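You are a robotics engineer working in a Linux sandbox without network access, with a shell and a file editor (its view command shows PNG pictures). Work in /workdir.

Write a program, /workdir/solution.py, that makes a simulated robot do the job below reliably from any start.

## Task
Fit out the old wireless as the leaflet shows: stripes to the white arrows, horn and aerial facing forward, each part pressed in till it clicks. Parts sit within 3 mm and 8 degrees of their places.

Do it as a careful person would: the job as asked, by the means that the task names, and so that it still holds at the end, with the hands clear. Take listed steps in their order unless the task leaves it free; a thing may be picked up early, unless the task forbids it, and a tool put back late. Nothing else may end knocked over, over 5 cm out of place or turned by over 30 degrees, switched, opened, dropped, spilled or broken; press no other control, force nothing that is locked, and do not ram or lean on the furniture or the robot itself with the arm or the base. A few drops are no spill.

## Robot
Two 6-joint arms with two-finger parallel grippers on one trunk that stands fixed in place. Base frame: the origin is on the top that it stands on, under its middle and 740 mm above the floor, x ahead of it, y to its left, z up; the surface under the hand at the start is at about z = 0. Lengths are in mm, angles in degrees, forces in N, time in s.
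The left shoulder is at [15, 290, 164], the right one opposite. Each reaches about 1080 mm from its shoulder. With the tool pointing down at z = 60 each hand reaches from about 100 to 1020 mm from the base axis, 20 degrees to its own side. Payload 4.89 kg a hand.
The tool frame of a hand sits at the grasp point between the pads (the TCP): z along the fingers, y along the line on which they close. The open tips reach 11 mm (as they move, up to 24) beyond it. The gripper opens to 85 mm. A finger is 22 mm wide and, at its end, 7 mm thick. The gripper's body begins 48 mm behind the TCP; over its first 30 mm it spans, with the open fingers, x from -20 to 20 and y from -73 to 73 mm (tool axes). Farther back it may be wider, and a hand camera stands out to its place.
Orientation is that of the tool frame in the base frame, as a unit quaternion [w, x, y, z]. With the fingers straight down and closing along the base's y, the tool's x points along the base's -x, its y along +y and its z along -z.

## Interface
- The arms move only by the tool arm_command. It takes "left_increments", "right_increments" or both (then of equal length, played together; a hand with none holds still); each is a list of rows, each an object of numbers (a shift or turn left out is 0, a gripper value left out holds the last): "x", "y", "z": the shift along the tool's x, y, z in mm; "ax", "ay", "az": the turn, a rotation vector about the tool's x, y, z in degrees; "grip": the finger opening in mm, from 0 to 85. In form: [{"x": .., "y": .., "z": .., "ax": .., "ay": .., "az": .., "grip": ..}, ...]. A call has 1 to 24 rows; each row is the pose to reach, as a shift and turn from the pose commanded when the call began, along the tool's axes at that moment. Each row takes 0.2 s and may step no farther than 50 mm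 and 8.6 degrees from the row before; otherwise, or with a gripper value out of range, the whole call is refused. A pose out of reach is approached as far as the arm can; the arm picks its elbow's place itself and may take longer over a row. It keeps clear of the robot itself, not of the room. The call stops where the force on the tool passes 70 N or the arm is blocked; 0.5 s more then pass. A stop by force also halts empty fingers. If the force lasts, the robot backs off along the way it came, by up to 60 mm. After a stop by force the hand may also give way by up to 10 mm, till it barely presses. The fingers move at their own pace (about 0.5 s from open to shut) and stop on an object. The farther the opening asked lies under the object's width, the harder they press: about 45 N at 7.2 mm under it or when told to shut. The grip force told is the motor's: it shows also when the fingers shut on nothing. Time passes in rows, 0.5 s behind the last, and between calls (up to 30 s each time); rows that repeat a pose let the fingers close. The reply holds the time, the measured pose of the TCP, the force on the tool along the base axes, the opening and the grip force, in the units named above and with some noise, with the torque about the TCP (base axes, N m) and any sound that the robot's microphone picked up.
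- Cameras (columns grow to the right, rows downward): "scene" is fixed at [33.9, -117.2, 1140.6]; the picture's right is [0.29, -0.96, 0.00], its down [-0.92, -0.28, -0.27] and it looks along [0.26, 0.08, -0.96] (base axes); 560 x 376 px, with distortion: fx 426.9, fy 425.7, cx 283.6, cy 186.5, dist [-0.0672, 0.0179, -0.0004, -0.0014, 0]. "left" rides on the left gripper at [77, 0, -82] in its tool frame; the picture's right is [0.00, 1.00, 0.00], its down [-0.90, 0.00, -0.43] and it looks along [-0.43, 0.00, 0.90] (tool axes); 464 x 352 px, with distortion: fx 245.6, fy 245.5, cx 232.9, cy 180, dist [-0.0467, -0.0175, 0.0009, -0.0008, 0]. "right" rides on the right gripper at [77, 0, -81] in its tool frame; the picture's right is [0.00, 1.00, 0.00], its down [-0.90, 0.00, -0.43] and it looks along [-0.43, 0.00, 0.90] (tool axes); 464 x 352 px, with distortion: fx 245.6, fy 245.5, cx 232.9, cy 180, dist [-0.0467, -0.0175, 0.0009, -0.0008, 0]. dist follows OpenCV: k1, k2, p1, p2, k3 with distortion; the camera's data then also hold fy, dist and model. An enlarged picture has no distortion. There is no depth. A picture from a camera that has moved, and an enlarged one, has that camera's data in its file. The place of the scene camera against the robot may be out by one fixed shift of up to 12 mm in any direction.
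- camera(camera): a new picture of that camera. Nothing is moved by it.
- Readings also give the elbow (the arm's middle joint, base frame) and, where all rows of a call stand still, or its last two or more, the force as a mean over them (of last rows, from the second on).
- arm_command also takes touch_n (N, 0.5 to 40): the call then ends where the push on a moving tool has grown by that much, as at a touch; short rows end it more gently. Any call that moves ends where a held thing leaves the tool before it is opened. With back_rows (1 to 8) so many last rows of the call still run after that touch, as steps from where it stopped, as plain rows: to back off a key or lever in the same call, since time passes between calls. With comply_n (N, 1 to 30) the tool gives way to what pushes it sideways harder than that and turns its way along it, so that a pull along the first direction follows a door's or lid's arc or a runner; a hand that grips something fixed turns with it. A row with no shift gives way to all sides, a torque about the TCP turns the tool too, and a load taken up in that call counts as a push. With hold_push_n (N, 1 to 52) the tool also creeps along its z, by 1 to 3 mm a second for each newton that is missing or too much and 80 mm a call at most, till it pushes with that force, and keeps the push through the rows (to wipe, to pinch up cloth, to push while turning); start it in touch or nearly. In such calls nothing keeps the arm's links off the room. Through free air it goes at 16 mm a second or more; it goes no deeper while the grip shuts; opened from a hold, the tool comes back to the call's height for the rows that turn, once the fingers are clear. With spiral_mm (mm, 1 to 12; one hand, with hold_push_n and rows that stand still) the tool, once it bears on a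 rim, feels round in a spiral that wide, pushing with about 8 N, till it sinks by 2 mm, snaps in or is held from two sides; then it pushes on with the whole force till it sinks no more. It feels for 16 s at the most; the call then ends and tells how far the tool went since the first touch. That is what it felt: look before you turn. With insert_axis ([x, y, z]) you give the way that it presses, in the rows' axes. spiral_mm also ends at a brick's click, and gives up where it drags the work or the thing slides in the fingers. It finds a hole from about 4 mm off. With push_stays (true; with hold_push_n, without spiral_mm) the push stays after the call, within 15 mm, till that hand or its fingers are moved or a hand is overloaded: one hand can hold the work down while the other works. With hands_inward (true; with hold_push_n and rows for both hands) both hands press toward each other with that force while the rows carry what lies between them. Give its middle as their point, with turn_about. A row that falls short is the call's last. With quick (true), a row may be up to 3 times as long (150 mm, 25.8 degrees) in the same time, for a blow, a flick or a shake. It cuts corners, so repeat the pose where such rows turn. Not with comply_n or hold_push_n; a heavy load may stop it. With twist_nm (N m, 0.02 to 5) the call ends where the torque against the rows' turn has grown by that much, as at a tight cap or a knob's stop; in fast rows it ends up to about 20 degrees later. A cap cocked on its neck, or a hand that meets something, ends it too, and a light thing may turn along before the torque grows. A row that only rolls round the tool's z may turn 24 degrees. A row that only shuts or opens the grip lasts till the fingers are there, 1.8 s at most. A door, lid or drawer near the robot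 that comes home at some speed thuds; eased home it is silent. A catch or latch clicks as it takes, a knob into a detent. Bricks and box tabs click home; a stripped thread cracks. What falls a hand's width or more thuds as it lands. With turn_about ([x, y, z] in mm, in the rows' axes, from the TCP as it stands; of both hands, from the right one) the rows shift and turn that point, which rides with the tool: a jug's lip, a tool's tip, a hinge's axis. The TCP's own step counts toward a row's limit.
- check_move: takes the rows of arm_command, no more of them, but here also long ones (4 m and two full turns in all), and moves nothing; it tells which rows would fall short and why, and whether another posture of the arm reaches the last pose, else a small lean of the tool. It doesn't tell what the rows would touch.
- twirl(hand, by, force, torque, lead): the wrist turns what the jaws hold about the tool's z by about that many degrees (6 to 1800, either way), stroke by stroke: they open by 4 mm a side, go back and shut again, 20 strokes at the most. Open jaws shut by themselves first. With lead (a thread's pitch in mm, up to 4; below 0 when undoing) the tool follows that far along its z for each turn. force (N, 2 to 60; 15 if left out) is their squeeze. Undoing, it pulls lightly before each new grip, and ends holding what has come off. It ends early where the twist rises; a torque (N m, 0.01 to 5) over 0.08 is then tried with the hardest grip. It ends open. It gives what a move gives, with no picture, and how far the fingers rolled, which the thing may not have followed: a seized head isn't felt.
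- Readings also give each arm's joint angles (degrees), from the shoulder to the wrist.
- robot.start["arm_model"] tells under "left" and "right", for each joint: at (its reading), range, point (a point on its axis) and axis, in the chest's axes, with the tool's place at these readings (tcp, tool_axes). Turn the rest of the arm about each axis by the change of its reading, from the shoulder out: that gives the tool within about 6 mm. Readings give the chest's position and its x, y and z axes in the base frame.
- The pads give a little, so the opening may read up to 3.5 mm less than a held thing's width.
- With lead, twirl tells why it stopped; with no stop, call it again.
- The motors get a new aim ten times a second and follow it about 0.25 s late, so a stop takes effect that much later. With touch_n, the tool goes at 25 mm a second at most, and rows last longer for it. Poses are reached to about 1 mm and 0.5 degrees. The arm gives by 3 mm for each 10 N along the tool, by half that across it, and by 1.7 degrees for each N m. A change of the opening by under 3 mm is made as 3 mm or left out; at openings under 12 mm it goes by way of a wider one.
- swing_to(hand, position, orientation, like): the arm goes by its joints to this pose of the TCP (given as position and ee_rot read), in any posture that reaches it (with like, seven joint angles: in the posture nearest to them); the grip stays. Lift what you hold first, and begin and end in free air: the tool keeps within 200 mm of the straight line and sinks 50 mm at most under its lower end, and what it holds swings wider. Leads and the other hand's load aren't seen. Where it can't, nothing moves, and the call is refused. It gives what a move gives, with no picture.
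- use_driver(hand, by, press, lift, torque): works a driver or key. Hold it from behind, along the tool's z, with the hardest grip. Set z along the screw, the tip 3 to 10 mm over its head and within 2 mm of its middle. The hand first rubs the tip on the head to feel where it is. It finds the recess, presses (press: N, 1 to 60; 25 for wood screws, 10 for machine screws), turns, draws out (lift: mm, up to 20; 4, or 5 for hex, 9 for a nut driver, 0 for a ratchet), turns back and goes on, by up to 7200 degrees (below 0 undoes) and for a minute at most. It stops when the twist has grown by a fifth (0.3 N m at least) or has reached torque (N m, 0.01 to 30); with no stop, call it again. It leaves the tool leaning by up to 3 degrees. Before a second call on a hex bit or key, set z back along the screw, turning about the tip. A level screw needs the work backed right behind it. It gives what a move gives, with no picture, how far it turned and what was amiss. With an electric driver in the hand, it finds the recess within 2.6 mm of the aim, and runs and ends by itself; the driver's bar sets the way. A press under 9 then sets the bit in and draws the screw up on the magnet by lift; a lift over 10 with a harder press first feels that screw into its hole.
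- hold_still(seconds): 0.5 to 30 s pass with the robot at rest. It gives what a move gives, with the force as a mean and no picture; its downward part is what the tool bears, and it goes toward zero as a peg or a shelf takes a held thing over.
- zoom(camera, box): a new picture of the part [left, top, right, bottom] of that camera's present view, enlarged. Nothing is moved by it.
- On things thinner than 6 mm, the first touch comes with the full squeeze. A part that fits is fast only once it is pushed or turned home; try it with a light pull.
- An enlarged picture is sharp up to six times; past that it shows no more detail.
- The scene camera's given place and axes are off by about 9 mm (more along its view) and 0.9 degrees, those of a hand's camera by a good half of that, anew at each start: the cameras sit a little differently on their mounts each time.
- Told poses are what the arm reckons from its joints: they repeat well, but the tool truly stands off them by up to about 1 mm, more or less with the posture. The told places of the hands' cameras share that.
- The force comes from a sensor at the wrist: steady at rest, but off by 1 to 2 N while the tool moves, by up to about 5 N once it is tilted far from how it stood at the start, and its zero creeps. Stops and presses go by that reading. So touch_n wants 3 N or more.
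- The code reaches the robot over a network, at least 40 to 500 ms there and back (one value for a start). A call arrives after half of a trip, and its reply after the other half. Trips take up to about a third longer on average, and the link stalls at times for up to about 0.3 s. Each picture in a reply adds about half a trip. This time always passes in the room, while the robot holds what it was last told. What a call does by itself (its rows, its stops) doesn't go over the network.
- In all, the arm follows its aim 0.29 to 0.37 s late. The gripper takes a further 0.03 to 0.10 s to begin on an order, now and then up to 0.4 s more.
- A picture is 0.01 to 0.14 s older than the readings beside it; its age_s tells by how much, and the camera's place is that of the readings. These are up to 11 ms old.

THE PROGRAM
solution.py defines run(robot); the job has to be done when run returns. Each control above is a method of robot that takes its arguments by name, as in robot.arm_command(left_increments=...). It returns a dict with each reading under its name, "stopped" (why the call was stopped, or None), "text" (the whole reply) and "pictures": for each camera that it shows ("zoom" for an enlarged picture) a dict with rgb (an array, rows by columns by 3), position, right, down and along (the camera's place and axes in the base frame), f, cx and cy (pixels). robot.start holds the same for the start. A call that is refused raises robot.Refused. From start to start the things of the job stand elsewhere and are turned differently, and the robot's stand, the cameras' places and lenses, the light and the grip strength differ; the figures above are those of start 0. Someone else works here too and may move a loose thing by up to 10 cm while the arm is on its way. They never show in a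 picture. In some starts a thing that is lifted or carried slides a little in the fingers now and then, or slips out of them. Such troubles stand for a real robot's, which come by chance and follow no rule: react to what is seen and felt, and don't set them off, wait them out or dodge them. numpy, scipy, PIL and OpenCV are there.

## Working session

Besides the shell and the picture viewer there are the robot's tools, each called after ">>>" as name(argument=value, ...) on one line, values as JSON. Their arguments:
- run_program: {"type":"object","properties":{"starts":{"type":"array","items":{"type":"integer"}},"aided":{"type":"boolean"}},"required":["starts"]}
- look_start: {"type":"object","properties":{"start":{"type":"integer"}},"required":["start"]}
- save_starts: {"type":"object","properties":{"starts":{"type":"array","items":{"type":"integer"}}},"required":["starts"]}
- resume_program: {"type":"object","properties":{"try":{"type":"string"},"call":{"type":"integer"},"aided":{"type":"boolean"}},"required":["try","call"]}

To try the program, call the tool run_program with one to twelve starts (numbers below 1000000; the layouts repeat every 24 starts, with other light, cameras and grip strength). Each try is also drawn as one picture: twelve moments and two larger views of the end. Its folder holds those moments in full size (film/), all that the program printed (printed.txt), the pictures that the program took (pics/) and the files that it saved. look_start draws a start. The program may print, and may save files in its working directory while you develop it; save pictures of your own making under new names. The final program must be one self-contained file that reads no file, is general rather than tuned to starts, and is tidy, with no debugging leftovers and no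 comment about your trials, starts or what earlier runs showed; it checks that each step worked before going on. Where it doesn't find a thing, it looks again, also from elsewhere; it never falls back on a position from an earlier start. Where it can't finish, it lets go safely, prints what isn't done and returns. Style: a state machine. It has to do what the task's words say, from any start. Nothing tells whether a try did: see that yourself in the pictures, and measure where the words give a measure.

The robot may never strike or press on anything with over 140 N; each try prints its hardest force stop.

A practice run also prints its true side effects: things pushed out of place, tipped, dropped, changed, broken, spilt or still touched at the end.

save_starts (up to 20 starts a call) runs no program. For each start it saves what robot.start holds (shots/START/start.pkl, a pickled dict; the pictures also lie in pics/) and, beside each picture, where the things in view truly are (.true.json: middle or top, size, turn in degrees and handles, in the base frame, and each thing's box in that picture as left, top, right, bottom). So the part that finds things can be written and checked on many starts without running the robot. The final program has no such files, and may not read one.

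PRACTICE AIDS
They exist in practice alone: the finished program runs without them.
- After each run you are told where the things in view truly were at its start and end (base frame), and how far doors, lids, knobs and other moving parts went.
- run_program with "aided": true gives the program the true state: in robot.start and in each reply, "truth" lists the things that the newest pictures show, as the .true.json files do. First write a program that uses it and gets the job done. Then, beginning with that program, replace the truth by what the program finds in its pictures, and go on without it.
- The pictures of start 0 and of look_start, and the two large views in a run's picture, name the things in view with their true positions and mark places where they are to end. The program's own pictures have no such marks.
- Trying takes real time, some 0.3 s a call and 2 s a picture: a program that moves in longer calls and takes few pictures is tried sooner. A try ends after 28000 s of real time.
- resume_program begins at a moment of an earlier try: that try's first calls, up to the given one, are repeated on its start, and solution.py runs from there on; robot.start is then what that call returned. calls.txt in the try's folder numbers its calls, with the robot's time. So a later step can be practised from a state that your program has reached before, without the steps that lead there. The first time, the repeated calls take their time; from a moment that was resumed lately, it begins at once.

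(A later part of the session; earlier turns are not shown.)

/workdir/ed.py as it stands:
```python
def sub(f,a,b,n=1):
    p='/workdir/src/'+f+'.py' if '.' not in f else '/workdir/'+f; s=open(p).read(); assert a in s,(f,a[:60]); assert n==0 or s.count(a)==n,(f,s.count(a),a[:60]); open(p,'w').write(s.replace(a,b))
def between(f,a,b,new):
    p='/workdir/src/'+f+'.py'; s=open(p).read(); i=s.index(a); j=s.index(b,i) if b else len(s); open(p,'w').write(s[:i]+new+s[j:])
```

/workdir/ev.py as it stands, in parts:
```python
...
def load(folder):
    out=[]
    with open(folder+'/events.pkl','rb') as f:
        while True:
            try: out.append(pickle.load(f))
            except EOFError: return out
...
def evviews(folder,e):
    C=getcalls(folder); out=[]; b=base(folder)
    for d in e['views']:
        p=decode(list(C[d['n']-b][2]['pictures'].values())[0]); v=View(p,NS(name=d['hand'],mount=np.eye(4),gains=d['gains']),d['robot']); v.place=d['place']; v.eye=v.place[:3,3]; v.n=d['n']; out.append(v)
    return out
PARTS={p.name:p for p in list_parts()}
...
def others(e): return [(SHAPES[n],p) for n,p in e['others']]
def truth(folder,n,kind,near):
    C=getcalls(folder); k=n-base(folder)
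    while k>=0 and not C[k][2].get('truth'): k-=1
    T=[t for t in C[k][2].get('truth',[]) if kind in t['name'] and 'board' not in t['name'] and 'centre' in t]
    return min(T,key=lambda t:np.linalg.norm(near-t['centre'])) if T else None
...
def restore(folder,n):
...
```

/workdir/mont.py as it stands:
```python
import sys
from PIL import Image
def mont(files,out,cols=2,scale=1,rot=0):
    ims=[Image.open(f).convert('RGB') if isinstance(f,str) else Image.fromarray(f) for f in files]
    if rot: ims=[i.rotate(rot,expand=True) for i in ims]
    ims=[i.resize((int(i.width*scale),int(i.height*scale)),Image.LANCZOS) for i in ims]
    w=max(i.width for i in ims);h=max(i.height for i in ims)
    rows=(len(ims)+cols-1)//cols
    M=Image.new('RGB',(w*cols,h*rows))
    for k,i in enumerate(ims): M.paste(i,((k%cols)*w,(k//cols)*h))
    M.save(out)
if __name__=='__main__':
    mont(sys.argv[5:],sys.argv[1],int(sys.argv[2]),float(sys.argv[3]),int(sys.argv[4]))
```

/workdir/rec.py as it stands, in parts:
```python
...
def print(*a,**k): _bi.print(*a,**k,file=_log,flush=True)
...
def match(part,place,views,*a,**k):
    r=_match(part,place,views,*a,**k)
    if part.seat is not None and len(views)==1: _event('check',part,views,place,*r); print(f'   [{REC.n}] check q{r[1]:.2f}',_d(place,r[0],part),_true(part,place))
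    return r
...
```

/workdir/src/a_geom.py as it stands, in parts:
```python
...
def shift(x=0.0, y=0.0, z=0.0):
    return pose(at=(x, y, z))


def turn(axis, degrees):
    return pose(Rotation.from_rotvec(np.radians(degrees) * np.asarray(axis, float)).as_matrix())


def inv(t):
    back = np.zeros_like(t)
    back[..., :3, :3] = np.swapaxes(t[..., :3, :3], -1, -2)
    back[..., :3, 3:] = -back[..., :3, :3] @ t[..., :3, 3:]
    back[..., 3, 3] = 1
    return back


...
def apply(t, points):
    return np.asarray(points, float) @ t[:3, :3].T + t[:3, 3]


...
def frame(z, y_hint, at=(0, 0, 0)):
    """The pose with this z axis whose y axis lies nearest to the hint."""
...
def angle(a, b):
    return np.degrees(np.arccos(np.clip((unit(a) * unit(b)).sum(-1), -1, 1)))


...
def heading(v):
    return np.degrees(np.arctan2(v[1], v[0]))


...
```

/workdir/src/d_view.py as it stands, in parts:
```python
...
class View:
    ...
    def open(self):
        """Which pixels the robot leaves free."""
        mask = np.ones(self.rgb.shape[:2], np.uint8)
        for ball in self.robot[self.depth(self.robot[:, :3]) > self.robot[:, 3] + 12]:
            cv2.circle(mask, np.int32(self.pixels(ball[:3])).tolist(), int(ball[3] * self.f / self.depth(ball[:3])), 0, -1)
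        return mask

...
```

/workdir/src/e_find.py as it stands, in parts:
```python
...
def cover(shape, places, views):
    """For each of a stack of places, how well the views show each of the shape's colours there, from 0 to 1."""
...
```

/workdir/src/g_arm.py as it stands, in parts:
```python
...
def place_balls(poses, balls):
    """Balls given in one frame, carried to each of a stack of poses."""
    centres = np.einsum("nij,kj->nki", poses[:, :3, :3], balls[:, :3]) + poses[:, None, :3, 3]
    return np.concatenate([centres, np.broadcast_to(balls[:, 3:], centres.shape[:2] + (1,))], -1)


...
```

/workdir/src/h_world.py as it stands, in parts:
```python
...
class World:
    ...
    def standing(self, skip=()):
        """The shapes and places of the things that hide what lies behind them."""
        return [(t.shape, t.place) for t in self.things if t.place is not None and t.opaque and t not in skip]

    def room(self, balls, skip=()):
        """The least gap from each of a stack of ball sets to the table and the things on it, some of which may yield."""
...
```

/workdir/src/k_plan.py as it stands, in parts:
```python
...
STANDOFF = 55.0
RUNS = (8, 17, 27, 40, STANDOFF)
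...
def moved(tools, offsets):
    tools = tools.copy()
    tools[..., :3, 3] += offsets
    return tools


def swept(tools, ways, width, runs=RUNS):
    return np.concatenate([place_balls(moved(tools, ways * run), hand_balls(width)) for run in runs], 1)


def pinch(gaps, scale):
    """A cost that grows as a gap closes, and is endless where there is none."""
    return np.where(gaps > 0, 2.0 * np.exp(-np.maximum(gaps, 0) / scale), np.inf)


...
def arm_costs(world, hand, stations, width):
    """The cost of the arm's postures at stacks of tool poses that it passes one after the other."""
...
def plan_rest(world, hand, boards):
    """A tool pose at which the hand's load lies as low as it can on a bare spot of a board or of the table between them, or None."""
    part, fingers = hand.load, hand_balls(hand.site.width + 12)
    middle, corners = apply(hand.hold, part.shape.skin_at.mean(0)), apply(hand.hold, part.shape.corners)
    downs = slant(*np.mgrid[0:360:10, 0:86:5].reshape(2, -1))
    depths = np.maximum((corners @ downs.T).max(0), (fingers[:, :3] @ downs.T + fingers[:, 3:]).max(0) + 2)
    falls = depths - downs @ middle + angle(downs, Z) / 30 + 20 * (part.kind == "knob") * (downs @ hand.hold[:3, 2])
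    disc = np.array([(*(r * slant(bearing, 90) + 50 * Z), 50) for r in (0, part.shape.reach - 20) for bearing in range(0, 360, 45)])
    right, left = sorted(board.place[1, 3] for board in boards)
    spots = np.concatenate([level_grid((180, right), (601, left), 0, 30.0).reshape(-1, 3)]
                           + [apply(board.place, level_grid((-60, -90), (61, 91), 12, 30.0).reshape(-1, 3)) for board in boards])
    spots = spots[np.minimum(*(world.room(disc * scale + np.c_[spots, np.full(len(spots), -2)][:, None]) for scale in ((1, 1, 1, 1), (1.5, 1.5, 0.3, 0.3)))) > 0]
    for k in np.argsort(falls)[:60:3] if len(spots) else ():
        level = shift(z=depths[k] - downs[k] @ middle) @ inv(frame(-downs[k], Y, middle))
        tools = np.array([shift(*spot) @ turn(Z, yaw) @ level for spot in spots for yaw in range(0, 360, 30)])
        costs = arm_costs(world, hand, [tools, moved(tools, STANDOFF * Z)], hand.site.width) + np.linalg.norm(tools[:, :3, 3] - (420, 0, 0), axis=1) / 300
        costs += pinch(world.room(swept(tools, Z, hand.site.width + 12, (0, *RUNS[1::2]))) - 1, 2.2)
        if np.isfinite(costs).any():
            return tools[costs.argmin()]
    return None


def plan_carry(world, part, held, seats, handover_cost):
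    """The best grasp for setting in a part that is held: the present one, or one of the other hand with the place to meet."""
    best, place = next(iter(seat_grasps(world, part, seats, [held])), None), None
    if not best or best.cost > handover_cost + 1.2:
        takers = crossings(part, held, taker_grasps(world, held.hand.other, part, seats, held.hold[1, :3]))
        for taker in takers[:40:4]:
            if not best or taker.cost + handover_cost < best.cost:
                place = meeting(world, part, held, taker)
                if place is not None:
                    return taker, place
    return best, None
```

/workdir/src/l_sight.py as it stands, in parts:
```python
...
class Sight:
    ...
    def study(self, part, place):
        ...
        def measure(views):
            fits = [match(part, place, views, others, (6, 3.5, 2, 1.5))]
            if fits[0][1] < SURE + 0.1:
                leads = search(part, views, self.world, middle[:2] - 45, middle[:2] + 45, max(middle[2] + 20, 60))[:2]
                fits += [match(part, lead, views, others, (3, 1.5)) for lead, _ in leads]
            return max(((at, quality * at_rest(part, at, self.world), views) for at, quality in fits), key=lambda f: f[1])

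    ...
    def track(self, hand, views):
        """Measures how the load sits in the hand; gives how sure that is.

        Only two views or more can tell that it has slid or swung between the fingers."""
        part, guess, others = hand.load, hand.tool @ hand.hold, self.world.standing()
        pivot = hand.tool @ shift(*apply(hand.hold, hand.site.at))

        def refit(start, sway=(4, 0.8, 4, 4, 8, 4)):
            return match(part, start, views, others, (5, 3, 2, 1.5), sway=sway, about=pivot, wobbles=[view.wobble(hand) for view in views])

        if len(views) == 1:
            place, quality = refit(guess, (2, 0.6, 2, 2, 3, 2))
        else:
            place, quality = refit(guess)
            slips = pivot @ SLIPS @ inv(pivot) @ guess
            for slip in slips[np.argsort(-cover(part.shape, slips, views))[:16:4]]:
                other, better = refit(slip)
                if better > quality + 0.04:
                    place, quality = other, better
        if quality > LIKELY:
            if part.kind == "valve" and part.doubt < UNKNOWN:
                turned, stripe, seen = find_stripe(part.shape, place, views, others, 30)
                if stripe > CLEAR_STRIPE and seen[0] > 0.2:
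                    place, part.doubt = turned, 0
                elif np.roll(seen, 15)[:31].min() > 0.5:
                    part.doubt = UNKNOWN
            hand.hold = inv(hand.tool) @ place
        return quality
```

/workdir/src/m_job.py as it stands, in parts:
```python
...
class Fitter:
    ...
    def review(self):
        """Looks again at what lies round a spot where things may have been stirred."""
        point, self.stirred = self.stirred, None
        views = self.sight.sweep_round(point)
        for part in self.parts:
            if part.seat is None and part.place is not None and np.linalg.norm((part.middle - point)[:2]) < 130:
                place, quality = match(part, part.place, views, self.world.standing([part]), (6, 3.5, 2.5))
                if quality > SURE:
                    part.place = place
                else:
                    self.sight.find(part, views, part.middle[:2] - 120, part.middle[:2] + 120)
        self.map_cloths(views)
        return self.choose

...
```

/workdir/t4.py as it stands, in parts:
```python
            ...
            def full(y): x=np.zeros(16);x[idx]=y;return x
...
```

View /workdir/o.png

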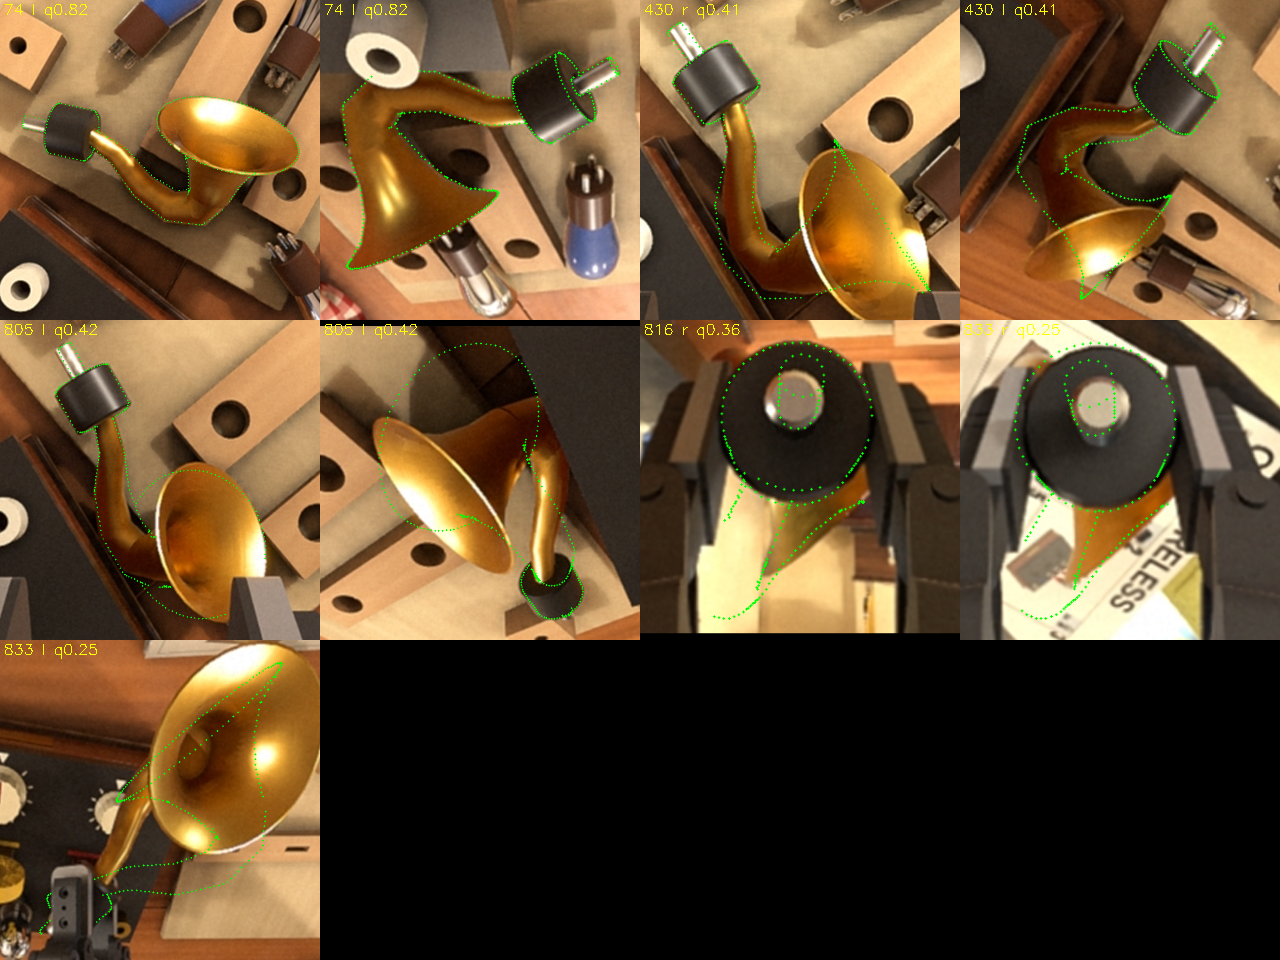

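```bash
cd /workdir && cat src/e_find.py | sed -n '1,215p'; sed -n '/^def fit(/,$p' src/e_fit.py
```

```text
# ---------------------------------------------------------------- finding things

TABLE = ((110, -580), (730, 600))


def gather(views, grid, response, mask=lambda view: view.open):
    """The mean of a response computed from each view, over the views that see each grid point, and their number."""
    points = grid.reshape(-1, 3)
    total, count = np.zeros((2, len(points)), np.float32)
    for view in views:
        values, weights = response(view), mask(view)
        for first in range(0, len(points), 100000):
            pixels = view.pixels(points[first:first + 100000])
            seen = np.flatnonzero(view.shows(pixels))
            cells = view.at(pixels[seen])
            total[first + seen] += values[cells] * weights[cells]
            count[first + seen] += weights[cells]
    return (total / (count + 0.5)).reshape(grid.shape[:-1]), count.reshape(grid.shape[:-1])


def spot_keys(views, key, low, high):
    """Points within a box where the views agree on a patch of the key's colour and size, best first.

    A very small patch is a line on a pale ground."""
    colour, _, radius = key
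    step = 3.0 if radius < 8 else 5.0
    grid = np.stack([level_grid(low, high, z, step) for z in np.arange(low[2], high[2], 1.5 * step)]).astype(np.float32)

    def response(view):
        size, odds = radius * view.f / (view.eye[2] - 40), view.chance(colour)
        if radius > 18:
            odds = cv2.morphologyEx(odds, cv2.MORPH_CLOSE, np.ones((int(1.3 * size) | 1,) * 2))
        patch, around = cv2.GaussianBlur(odds, (0, 0), 0.6 * size), (int(6 * size) | 1,) * 2
        if radius < 8:
            pale = cv2.GaussianBlur(view.chance("cream", "board", "wood") + odds, (0, 0), size)
            return 1.5 * (patch - 2 * cv2.blur(odds, around)) * np.clip(2.5 * pale - 1.2, 0, 1)
        return patch - 0.8 * cv2.blur(odds, around)

    score = gather(views, grid, response)[0]
    peaks = (score == ndimage.maximum_filter(score, (9, *[int(2.2 * max(radius, 8) / step) | 1] * 2))) & (score > 0.03)
    return grid[peaks][np.argsort(-score[peaks])].astype(float)


def cover(shape, places, views):
    """For each of a stack of places, how well the views show each of the shape's colours there, from 0 to 1."""
    points, colours, firsts, sights, weights = shape.looks
    points = np.float32(points @ places[:, :3, :3].transpose(0, 2, 1) + places[:, None, :3, 3])
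    found, whole = 0.0, 1e-6
    for view in views:
        pixels = view.pixels(points)
        weight = weights[(np.einsum("nji,nj->ni", places[:, :3, :3], view.eye - points[:, 0]) @ sights.T).argmax(1)]
        seen = view.shows(pixels) * view.open[view.at(pixels)]
        found += np.add.reduceat(weight * np.where(seen, np.minimum(view.share(pixels, colours) / 0.6, 1), 0.25), firsts, 1)
        whole += np.add.reduceat(weight, firsts, 1)
    say = np.sqrt(whole)
    return np.exp((say * np.log(found / whole + 0.08)).sum(1) / say.sum(1)) - 0.08 - np.maximum(-points[..., 2].min(1) - 3, 0) / 30


def improve(shape, key, places, views, dice, spreads):
    """Random search from a stack of places for the best cover; gives the better ones with their scores."""
    _, key_at, radius = key
    places = places @ shift(*key_at)
    for spread in spreads:
        jitter = dice.normal(0, spread, (len(places), 12, 6)) * ([0.35 * radius + 2] * 3 + [0.14] * 3)
        jitter[:, 0] = 0
        tries = np.repeat(places[:, None], 12, 1)
        tries[..., :3, :3] = Rotation.from_rotvec(jitter[..., 3:].reshape(-1, 3)).as_matrix().reshape(-1, 12, 3, 3) @ tries[..., :3, :3]
        tries[..., :3, 3] += jitter[..., :3]
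        scores = cover(shape, tries.reshape(-1, 4, 4) @ shift(*-np.array(key_at)), views).reshape(-1, 12)
        best = np.argsort(-scores.max(1))[:10]
        places, scores = tries[best, scores[best].argmax(1)], scores[best].max(1)
    return places @ shift(*-np.array(key_at)), scores


def showing(views, point, count=4):
    """The views that show a point best."""
    def rating(view):
        pixel = view.pixels(point)
        return np.minimum(pixel, view.size - pixel).min() * max(view.depth(point), 0) / view.f * view.open[view.at(pixel)]

    return [view for view in sorted(views, key=rating, reverse=True)[:count] if rating(view) > 3]


def match(part, place, views, blockers, reaches, **options):
    """Fits a part to the views; gives its place and how sure that is, from 0 to 1."""
    options.setdefault("sway", (12, 12, 12, 15, 15, 0.01 if part.kind == "valve" else 15))
    place, edges = fit(part.shape, place, views, blockers, reaches, **options)
    return place, edges * np.sqrt(max(agreement(part.shape, place, views, blockers), 0))


def agreement(shape, place, views, blockers):
    """How well the views show each of the shape's colours where it faces them, and no blue all round it too."""
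    points, normals = apply(place, shape.skin_at), shape.skin_normal @ place[:3, :3].T
    found, whole, beside = np.zeros(len(COLOURS)), np.zeros(len(COLOURS)), [np.zeros(8)]
    for view in views:
        facing = (unit(view.eye - points) * normals).sum(1)
        i = np.flatnonzero(facing > 0.3)
        i = i[unhidden(view, points[i], [(shape, place), *blockers])]
        weight, share = facing[i] ** 3 * shape.skin_area[i], view.share(view.pixels(points[i]), shape.skin_colour[i])
        found += np.bincount(shape.skin_colour[i], weight * np.minimum(share / 0.4, 1), len(COLOURS))
        whole += np.bincount(shape.skin_colour[i], weight, len(COLOURS))
        i = np.flatnonzero((np.abs(facing) < 0.25) & (shape.skin_colour == COLOURS.index("blue")))
        beside.append(np.minimum(view.share(view.pixels(points[i] + 6 * normals[i]), shape.skin_colour[i]) / 0.4, 1))
    weight, apart = np.minimum(whole, 40 * len(views)), np.clip((0.8 - np.concatenate(beside).mean()) / 0.45, 0.1, 1)
    return apart * np.exp(weight @ np.log(found / (whole + 1e-6) + 0.02) / weight.sum()) if weight.sum() else 0.0


def at_rest(part, place, world):
    """How well the part could lie at this place, neither in mid-air nor inside the furniture, from 0.3 to 1."""
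    balls = place_balls(place[None], part.balls)
    above = world.room(balls, [part])[0]
    inside = -world.room(balls[:, part.balls[:, 2] > part.plunge], [t for t in world.things if isinstance(t, Part) or not t.opaque])[0]
    return np.clip(1 - max(above - 10, inside - 7, 0) / 12, 0.3, 1)


def key_leads(part, key, views, world, low, high, count):
    """For the best patches of the key's colour in a box: the views that show each, and a few places for the part there."""
    yaws, leads, starts = np.array([turn(Z, yaw) for yaw in range(0, 360, 15)]), [], []
    turns = np.concatenate([yaws @ inv(frame(up, X + 2 * Y + 3 * Z)) for up in part.ups]) @ shift(*-np.array(key[1]))
    spots = spot_keys(views, key, low, high)
    ranks = np.arange(len(spots), dtype=float)
    for thing in world.things:
        if thing.place is not None and thing is not part and (thing.opaque or isinstance(thing, Cloths)):
            inside = thing.shape.distance(apply(inv(thing.place), spots)) < (2 if isinstance(thing, Part) else -3)
            ranks[inside] += np.inf if thing.opaque else 40
    for spot in spots[np.argsort(ranks)[:min(3 * count, np.isfinite(ranks).sum())]]:
        near, places = showing(views, spot), shift(*spot) @ turns
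        if near:
            places, scores = improve(part.shape, key, places[np.argsort(-cover(part.shape, places, near))[:20]], near, world.dice, (1.0,))
            leads.append((scores[0] + 0.3 * 0.75 ** len(leads), places, near))
    for _, places, near in sorted(leads, key=lambda lead: -lead[0])[:count]:
        places, scores = improve(part.shape, key, places, near, world.dice, (0.8, 0.5, 0.3, 0.15))
        places = [p for k, p in enumerate(places) if scores[k] > max(0.1, scores[0] - 0.15) and (gap(places[:k], p)[1] > 30).all()][:3]
        if part.kind == "knob" and places:
            places.append(places[0] @ shift(*key[1]) @ turn(Z, 180) @ shift(*-np.array(key[1])))
        starts.append((near, places))
    return starts


def search(part, views, world, low=TABLE[0], high=TABLE[1], top=60.0, count=6):
    """The likely places of a part like this one in a region, with how sure each is, best first."""
    others, yaws = world.standing([part]), np.array([turn(Z, yaw) for yaw in range(0, 360, 15)])
    starts = [start for key in part.keys for start in key_leads(part, key, views, world, (*low, 12), (*high, top + part.shape.reach), count)]
    for board in world.things:
        for kind, foot in board.holes if board.place is not None else ():
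            places = board.place @ shift(*foot) @ (yaws[:1] if kind in ("coil", "valve") else yaws)
            near = showing(views, apply(places[0], part.shape.middle))
            if kind == part.kind and near and ((places[0, :2, 3] > low) & (places[0, :2, 3] < high)).all():
                starts.append((near, places[np.argsort(-cover(part.shape, places, near))[:2]]))
    found = [(*max((match(part, p, near, others, (6, 3.5, 2.5)) for p in places), key=lambda f: f[1]), near) for near, places in starts if len(places)]
    found.sort(key=lambda f: -f[1])
    for k, (place, quality, near) in enumerate(found[:4] if part.shape.reach > 55 else ()):
        found[k] = *max((place, quality), match(part, place, near, others, (12, 8, 5, 3.5, 2.5)), key=lambda f: f[1]), near
    taken = [thing.middle for thing in world.things if isinstance(thing, Part) and thing.place is not None and thing is not part]
    found = [(f[0], f[1] * at_rest(part, f[0], world)) for f in found if all(np.linalg.norm(apply(f[0], part.shape.middle) - middle) > 16 for middle in taken)]
    return sorted(found, key=lambda f: -f[1])


def search_boards(views, boards, world):
    """Places the boards where the views show their pale rectangles."""
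    grid = level_grid((0, -700), (640, 700), 12, 5.0)
    pale = gather(views, grid, lambda view: view.chance("board", "wood", "cream"))[0] * (grid[..., 0] < 540)
    cells, scores = level_grid((-200, -200), (201, 201), 0, 5.0), []
    for yaw in range(0, 180, 4):
        beyond = (np.abs(apply(turn(Z, -yaw), cells))[..., :2] - (115, 140)).max(-1)
        scores.append(cv2.filter2D(pale, -1, np.float32((beyond < 0) - 1.5 * ((beyond > 0) & (beyond < 18))), borderType=cv2.BORDER_CONSTANT))
    scores, fits = np.array(scores), []
    for _ in boards:
        k, row, column = np.unravel_index(scores.argmax(), scores.shape)
        at = grid[row, column] * (1, 1, 0)
        scores[:, np.linalg.norm(grid - at, axis=-1) < 230] = -np.inf
        near = [view for view in views if view.shows(view.pixels(at), -150)]
        fits.append([max((fit(board.shape, shift(*at) @ turn(Z, 4 * k + half), near, world.standing(boards), (14, 7, 3), (30, 30, 0.1, 0.02, 0.02, 10))
                          for half in (0, 180)), key=lambda f: f[1]) for board in boards])
    if fits[0][0][1] + fits[1][1][1] < fits[0][1][1] + fits[1][0][1]:
        fits.reverse()
    for k, board in enumerate(boards):
        board.place = fits[k][k][0] if fits[k][k][1] > 0.3 else board.place


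class Cloths(Thing):
    """What else lies on the table, taken to be soft: the room that no view shows to be bare."""

    CELL = 5.0

    def __init__(self):
        super().__init__("cloths", None, opaque=False)
        self.grid = np.stack([level_grid(*TABLE, z, self.CELL) for z in np.arange(5, 70, self.CELL)]).astype(np.float32)
        self.filled = np.zeros(self.grid.shape[:-1], bool)

    def update(self, views, parts, furniture):
        def beside_parts(view):
            mask = view.open.copy()
            for part in parts:
                if part.place is not None and view.depth(part.middle) > 60:
                    hull = cv2.convexHull(np.int32(view.pixels(apply(part.place, 1.1 * part.shape.corners - 0.1 * part.shape.middle))))
                    cv2.fillConvexPoly(mask, hull, 0)
            return mask

        bare, count = gather(views, self.grid, lambda view: cv2.blur(view.chance("table", "brown", "board", "wood", "black"), (7, 7)), beside_parts)
        self.filled = np.where(count > 1, bare < 0.27, self.filled)
        for thing in furniture:
            self.filled[:, thing.shape.distance(apply(inv(thing.place), self.grid[0])) < 4] = False
        filled = np.logical_and.accumulate(self.filled | np.roll(self.filled, -2, 0), 0) & self.filled
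        patches = ndimage.label(ndimage.binary_opening(filled[2], np.ones((4, 4))))[0]
        large = (np.bincount(patches.ravel()) * self.CELL ** 2 > 2500)[patches] & (patches > 0)
        points = self.grid[filled & ndimage.binary_dilation(large)]
        self.shape, self.place = (Heap(points, self.CELL), np.eye(4)) if len(points) > 50 else (None, None)

    def beside(self, part, place):
        """The shape and place of what lies close beside the part, in a list that may be empty."""
        points = np.zeros((0, 3)) if self.place is None else self.shape.points
        far = part.shape.distance(apply(inv(place), points))
def fit(shape, place, views, blockers=(), reaches=(6, 3, 1.5), sway=(30, 30, 30, 30, 30, 30), about=None, anchor=None, wobbles=None):
    """The place at which the shape's edges lie on those in the views, and the share of them that does.

    It may differ from the anchor by about sway (mm and degrees, in the frame about); each view may be off by its wobble."""
    anchor = place if anchor is None else anchor
    about = anchor @ shift(*shape.middle) if about is None else about
    wobbles = np.full(len(views), 0.7) if wobbles is None else np.asarray(wobbles, float)
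    prior = 1 / np.r_[np.array(sway) * np.r_[1, 1, 1, np.radians([1, 1, 1])], np.repeat(wobbles, 3)] ** 2
    offsets = np.zeros((len(views), 3))
    for reach in reaches:
        rows, likes, weights = [], [], []
        for k, view in enumerate(views):
            points, outward, lengths, like, _ = edge_profiles(view, shape, shift(*offsets[k]) @ place, blockers, reach)
            local, row = outward @ about[:3, :3], np.zeros((len(points), len(prior)))
            row[:, :6] = np.c_[local, np.cross(apply(inv(about), points), local)]
            row[:, 6 + 3 * k:9 + 3 * k] = outward
            rows.append(row), likes.append(like), weights.append(lengths)
        rows, likes, weights = map(np.concatenate, (rows, likes, weights))
        so_far = inv(about) @ place @ inv(anchor) @ about
        so_far = np.r_[so_far[:3, 3], Rotation.from_matrix(so_far[:3, :3]).as_rotvec(), offsets.ravel()]
        x = np.zeros(len(prior))
        for spread in np.geomspace(0.7, 0.18, 10) * reach:
            odds = likes * np.exp(-0.5 * ((STEPS * reach - (rows @ x)[:, None]) / spread) ** 2)
            total = odds.sum(1) + 1e-9
            trust = weights * total / (total + 0.3) / (12 * (0.1 + spread ** 2))
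            x = np.linalg.solve(rows.T @ (rows * trust[:, None]) + np.diag(prior), rows.T @ (trust * (odds @ STEPS) * reach / total) - prior * so_far)
        place, offsets = about @ nudge(x) @ inv(about) @ place, offsets + x[6:].reshape(-1, 3)
    return place, support(shape, [shift(*offset) @ place for offset in offsets], views, blockers)


def support(shape, places, views, blockers=()):
    """The share of the shape's visible edges that the views bear out."""
    found, whole = 0.0, 40.0
    for view, place in zip(views, places):
        _, _, lengths, like, strength = edge_profiles(view, shape, place, blockers, 3.0)
        near = np.abs(STEPS) * 3 < 0.4 + 0.6 * view.depth(apply(place, shape.middle)) / view.f
        found += lengths @ (np.sqrt(like) * np.minimum(strength / 0.06, 1))[:, near].max(1, initial=0)
        whole += lengths.sum()
    return found / whole
```

```bash
cd /workdir && export OMP_NUM_THREADS=1 OPENBLAS_NUM_THREADS=1 && cat > x1.py <<'E'
from ed import *
sub('e_find','''def agreement(shape''','''def twists(part, place, views):
    """The places, turned about its foot, in which a large part's colours suit the views best; none for a small part."""
    places = place @ np.array([turn(Z, yaw) for yaw in range(0, 360, 10)])
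    scores = cover(part.shape, places, views) if part.shape.reach > 55 else np.zeros(0)
    peaks = np.flatnonzero(scores == ndimage.maximum_filter1d(scores, 5, mode="wrap"))
    return places[peaks[np.argsort(-scores[peaks])[:3]]]


def agreement(shape''')
E
python x1.py; cat > t47.py <<'E'
from dev import *
import ev,time
f='runs/016_start0'
for e in ev.load(f):
    if e['part']=='horn' and e['n'] in (74,430,438,448,805,822,833,837,855,893):
        V=ev.evviews(f,e); part=ev.PARTS['horn']; O=ev.others(e); t=time.time(); res=[]
        for p in twists(part,e['after'],V):
            pl,q=match(part,p,V,O,(12,8,5,3.5,2.5)); pl,q=match(part,pl,V,O,(3,1.5)); res.append((round(q,2),round(heading(pl[:3,0])),round(angle(pl[:3,2],Z))))
        T=ev.truth(f,e['n'],'horn',e['after'][:3,3]); print(e['n'],e['name'],round(e['q'],2),res,T['yaw'],T['tilt'],round(time.time()-t,1))
print({n:round(p.shape.reach) for n,p in ev.PARTS.items()})
E
python t47.py
```

```text
74 study 0.82 [(np.float64(0.82), -88, 80), (np.float64(0.45), 106, 90), (np.float64(0.38), 107, 74)] -89.0 79 2.8
430 study 0.41 [(np.float64(0.37), -123, 87), (np.float64(0.4), -91, 87), (np.float64(0.36), 84, 91)] -99.0 87 0.7
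438 study 0.25 [(np.float64(0.19), -131, 117), (np.float64(0.17), -39, 98), (np.float64(0.17), 93, 116)] -99.0 87 0.6
448 study 0.47 [(np.float64(0.44), -93, 88), (np.float64(0.38), 72, 86), (np.float64(0.74), -98, 88)] -99.0 87 0.6
805 study 0.42 [(np.float64(0.35), -84, 84), (np.float64(0.42), 75, 95), (np.float64(0.49), -102, 91)] -97.0 92 0.6
822 track 0.4 [(np.float64(0.64), -71, 89), (np.float64(0.33), 178, 78), (np.float64(0.37), 113, 74)] -72.0 88 0.6
833 track 0.25 [(np.float64(0.47), 59, 101), (np.float64(0.67), -129, 99), (np.float64(0.31), 41, 93)] -129.0 99 0.5
837 track 0.32 [(np.float64(0.33), 45, 94), (np.float64(0.36), 60, 101), (np.float64(0.62), -129, 100)] -129.0 99 0.7
855 track 0.29 [(np.float64(0.49), 73, 122), (np.float64(0.45), 95, 127), (np.float64(0.44), -172, 112)] -150.0 118 0.4
893 track 0.3 [(np.float64(0.43), 100, 132), (np.float64(0.68), -130, 127), (np.float64(0.3), 22, 130)] -130.0 126 0.5
{'radio valve': 48, 'output valve': 48, 'red coil': 39, 'yellow coil': 42, 'green coil': 46, 'large knob': 25, 'small knob': 20, 'horn': 89, 'aerial': 94}
```

```bash
cd /workdir && export OMP_NUM_THREADS=1 OPENBLAS_NUM_THREADS=1 && cat > x1.py <<'E'
from ed import *
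between('e_find','def twists(part','def agreement(shape','''def untwist(part, place, quality, views, blockers, **options):
    """A fit of a large part, bettered if it suits the views more when turned about its foot."""
    for yaws in (range(0, 360, 24), range(12, 360, 24)) if part.shape.reach > 55 else ():
        if quality < 0.6:
            fits = [match(part, place @ turn(Z, yaw), views, blockers, (14, 10, 6, 4), **options) for yaw in yaws]
            fits = [match(part, at, views, blockers, (8, 5, 3, 2, 1.5), **options) for at, _ in sorted(fits, key=lambda f: -f[1])[:3]]
            place, quality = max([(place, quality), *fits], key=lambda f: f[1])
    return place, quality


''')
E
python x1.py; cat > t47.py <<'E'
from dev import *
import ev,time
for f in ['runs/016_start0']:
  for e in ev.load(f):
    if e['part']=='horn' and len(e['views'])>1 and e['n']<940:
        V=ev.evviews(f,e); part=ev.PARTS['horn']; O=ev.others(e); t=time.time(); res=[]
        pl,q=untwist(part,e['after'],e['q'],V,O); res.append((round(float(q),2),round(heading(pl[:3,0])),round(angle(pl[:3,2],Z))))
        T=ev.truth(f,e['n'],'horn',e['after'][:3,3]); print(e['n'],e['name'],round(e['q'],2),res,T['yaw'],T['tilt'],round(time.time()-t,1))
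E
python t47.py; grep -h "horn q\|aerial q" runs/016_start*/log.txt | awk '{print $3,$4}' | sort | tr '\n' ' '
```

```text
74 study 0.82 [(0.82, -88, 80)] -89.0 79 0.0
430 study 0.41 [(0.74, -97, 89)] -99.0 87 4.1
438 study 0.25 [(0.41, -29, 129)] -99.0 87 3.8
448 study 0.47 [(0.74, -99, 88)] -99.0 87 1.8
476 study 0.48 [(0.75, -113, 87)] -113.0 86 1.7
805 study 0.42 [(0.73, -96, 93)] -97.0 92 1.8
822 track 0.4 [(0.71, -70, 89)] -72.0 88 1.6
833 track 0.25 [(0.66, -129, 99)] -129.0 99 1.4
837 track 0.32 [(0.62, -129, 99)] -129.0 99 2.0
842 track 0.38 [(0.72, -70, 89)] -72.0 88 1.3
855 track 0.29 [(0.76, -150, 118)] -150.0 118 1.4
859 track 0.32 [(0.77, -150, 118)] -150.0 118 2.2
866 track 0.36 [(0.69, -68, 91)] -70.0 90 1.3
878 track 0.37 [(0.79, -150, 119)] -150.0 119 1.4
883 track 0.35 [(0.69, -47, 90)] -48.0 90 1.4
893 track 0.3 [(0.68, -130, 127)] -130.0 126 1.4
897 track 0.28 [(0.72, -130, 126)] -130.0 126 2.1
902 track 0.31 [(0.73, -47, 92)] -48.0 91 2.6
912 track 0.31 [(0.68, -130, 126)] -130.0 126 1.3
915 track 0.27 [(0.74, -130, 126)] -130.0 126 2.1
920 track 0.36 [(0.74, -36, 91)] -36.0 90 2.7
929 track 0.31 [(0.6, -97, 125)] -98.0 125 2.8
932 track 0.24 [(0.68, -97, 125)] -98.0 125 2.1
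938 track 0.34 [(0.74, -35, 92)] -35.0 92 1.3
aerial q0.44 aerial q0.46 aerial q0.49 aerial q0.49 aerial q0.52 aerial q0.53 aerial q0.54 aerial q0.54 aerial q0.55 aerial q0.58 aerial q0.59 aerial q0.59 aerial q0.60 aerial q0.65 horn q0.25 horn q0.41 horn q0.42 horn q0.47 horn q0.48 horn q0.69 horn q0.73 horn q0.73 horn q0.74 horn q0.74 horn q0.77 horn q0.78 horn q0.78 horn q0.79 horn q0.79 horn q0.82 horn q0.82 horn q0.82 horn q0.82 horn q0.85 horn q0.89 
```

```bash
cd /workdir && export OMP_NUM_THREADS=1 OPENBLAS_NUM_THREADS=1 && cat > x1.py <<'E'
from ed import *
between('e_find','def untwist(part','def agreement(shape','''def rematch(part, place, views, blockers, reaches, **options):
    """Like match, but a large part that suits the views poorly is also tried turned about its foot."""
    place, quality = match(part, place, views, blockers, reaches, **options)
    for yaws in (range(0, 360, 24), range(12, 360, 24)) if part.shape.reach > 55 else ():
        if 0.1 < quality < 0.6:
            fits = [match(part, place @ turn(Z, yaw), views, blockers, (14, 10, 6, 4), **options) for yaw in yaws]
            fits = [match(part, at, views, blockers, (8, 5, 3, 2, 1.5), **options) for at, _ in sorted(fits, key=lambda f: -f[1])[:3]]
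            place, quality = max([(place, quality), *fits], key=lambda f: f[1])
    return place, quality


''')
sub('e_find','''        found[k] = *max((place, quality), match(part, place, near, others, (12, 8, 5, 3.5, 2.5)), key=lambda f: f[1]), near''',
'''        found[k] = *max((place, quality), (match if k > 1 else rematch)(part, place, near, others, (12, 8, 5, 3.5, 2.5)), key=lambda f: f[1]), near''')
sub('l_sight','fits = [match(part, place, views, others, (6, 3.5, 2, 1.5))]','fits = [rematch(part, place, views, others, (6, 3.5, 2, 1.5))]')
sub('m_job','place, quality = match(part, part.place, views, self.world.standing([part]), (6, 3.5, 2.5))','place, quality = rematch(part, part.place, views, self.world.standing([part]), (6, 3.5, 2.5))')
sub('l_sight','''            for slip in slips[np.argsort(-cover(part.shape, slips, views))[:16:4]]:
                other, better = refit(slip)
''','''            starts = list(slips[np.argsort(-cover(part.shape, slips, views))[:16:4]])
            if part.kind == "horn":
                starts.append(rematch(part, place, views, others, (5, 3))[0])
            for other, better in map(refit, starts):
''')
between('k_plan','    spots = spots[np.minimum(*(world.room(disc','def plan_carry','''    cramped = np.minimum(*(world.room(disc * scale + np.c_[spots, np.full(len(spots), -2)][:, None]) for scale in ((1, 1, 1, 1), (1.5, 1.5, 0.3, 0.3)))) < 0
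    yaws, load = np.array([turn(Z, yaw) for yaw in range(0, 360, 30)]), place_balls(hand.hold[None], part.balls)[0]
    for k in np.argsort(falls)[:60:3]:
        level = shift(z=depths[k] - downs[k] @ middle) @ inv(frame(-downs[k], Y, middle))
        tools = moved(np.tile(yaws @ level, (len(spots), 1, 1)), np.repeat(spots, len(yaws), 0))
        costs = 3 * np.repeat(cramped, len(yaws)) + np.linalg.norm(tools[:, :3, 3] - (420, 0, 0), axis=1) / 300
        clear = world.room(place_balls(moved(tools, 12 * Z), load)) > 9
        tools, costs = tools[clear], costs[clear] + arm_costs(world, hand, [tools[clear], moved(tools[clear], STANDOFF * Z)], hand.site.width)
        tools, costs = tools[np.argsort(costs)[:300]], np.sort(costs)[:300]
        costs += pinch(world.room(swept(tools, Z, hand.site.width + 12, (0, *RUNS[1::2]))) - 1, 2.2)
        if np.isfinite(costs).any():
            return tools[costs.argmin()]
    return None


''')
E
python x1.py; cat > t48.py <<'E'
from dev import *
import ev,time
for f,kinds in (('runs/016_start0',),'horn'),:
    pass
import glob
for f in ['runs/016_start0','runs/016_start1','runs/016_start9']:
    S=pickle.load(open(f+'/states.pkl','rb')); done=set()
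    for n,s in S.items():
        L=[h[2] for h in s['hands'] if h[2] is not None]
        if L and (L[0] not in done or n==981):
            done.add(L[0]); F=ev.restore(f,n); h=F.carrier; t=time.time(); g=plan_rest(F.world,h,F.boards)
            print(f[-7:],n,h.load.name,None if g is None else (apply(g@h.hold,h.load.shape.middle).round(),round(angle((g@h.hold)[:3,2],Z))),round(time.time()-t,1),flush=True)
E
python t48.py; for s in 0 1 2 3 4 6 9 10 11; do echo "== $s"; grep -B1 "RECOVER" runs/016_start$s/log.txt | grep -v "^--\|RECOVER" | cut -c1-70 | uniq -c | head -8; done
```

```text
_start0 103 radio valve (array([183., 107.,  16.]), 86) 4.4
_start0 163 radio valve (array([177., 111.,  16.]), 86) 4.3
_start0 497 radio valve (array([183., 111.,  16.]), 86) 4.3
_start0 549 output valve (array([182., 106.,  16.]), 86) 4.0
_start0 590 red coil (array([181.,  82.,   8.]), 90) 4.1
_start0 634 yellow coil (array([295., 438.,  34.]), 60) 4.0
_start0 676 green coil (array([295., 408.,  36.]), 60) 5.2
_start0 706 large knob (array([180., 109.,  12.]), 3) 3.9
_start0 740 small knob (array([180., -11.,  11.]), 0) 4.2
_start0 772 small knob (array([180., -41.,  11.]), 0) 4.2
_start0 815 horn (array([ 275., -321.,   50.]), 90) 3.6
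_start0 981 horn (array([176.,  30.,  37.]), 95) 3.5
_start1 104 radio valve (array([597., -25.,  16.]), 86) 4.2
_start1 147 radio valve (array([597., -27.,  16.]), 86) 4.2
_start1 289 radio valve (array([538., 181.,  16.]), 85) 4.2
_start1 341 output valve (array([540., 180.,  16.]), 86) 4.0
_start1 436 yellow coil (array([300., 313.,  34.]), 60) 4.0
_start1 466 green coil (array([300., 314.,  36.]), 60) 5.4
_start1 530 red coil (array([542., 186.,   8.]), 90) 4.3
_start1 582 large knob (array([480., -57.,  11.]), 0) 4.2
_start1 621 small knob (array([480., -57.,  11.]), 0) 4.6
_start1 653 small knob (array([480., -57.,  11.]), 0) 4.4
_start1 691 horn (array([559., 183.,  37.]), 95) 3.6
_start1 719 aerial (array([340., 260.,  47.]), 70) 12.2
_start9 112 radio valve (array([573., 291.,  16.]), 86) 4.5
_start9 199 radio valve (array([570., 294.,  16.]), 86) 4.1
_start9 269 radio valve (array([572., 288.,  16.]), 86) 4.1
_start9 313 output valve (array([572., 293.,  16.]), 86) 3.7
_start9 372 red coil (array([602., 263.,   8.]), 90) 4.1
_start9 420 yellow coil (array([313., 354.,  34.]), 60) 4.1
_start9 453 green coil (array([313., 355.,  36.]), 60) 4.8
_start9 482 large knob (array([450., 201.,  11.]), 0) 3.9
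_start9 514 small knob (array([270., -99.,  11.]), 0) 4.1
_start9 545 small knob (array([270., -99.,  11.]), 0) 4.3
_start9 585 horn (array([ 246., -199.,   49.]), 94) 3.6
_start9 620 aerial (array([362., 367.,  47.]), 70) 10.6
== 0
      1 radio valve: it does not sit right in its socket
      1 radio valve: it had to be laid down to be taken anew
      1 radio valve: it had to be pushed clear first
      1 radio valve: it cannot be made out in the hand
      1 radio valve: it had to be pushed clear first
      2 radio valve: the fingers have no room round it
      2 radio valve: it had to be pushed clear first
      9 horn: the fingers did not get hold of it
== 1
      1 radio valve: it does not sit right in its socket
      2 radio valve: it had to be pushed clear first
      1 output valve: there is no room to lay it down
      1 output valve: it had to be laid down to be taken anew
      1 red coil: it is no longer where it was
      1 red coil: it does not come free
== 2
      1 output valve: it had to be pushed clear first
== 3
== 4
      1 radio valve: there is no free way
== 6
== 9
      1 aerial: it did not go into its socket
== 10
== 11
      1 radio valve: it does not sit right in its socket
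      1 output valve: the fingers did not get hold of it
      1 horn: it has slipped in the fingers
```

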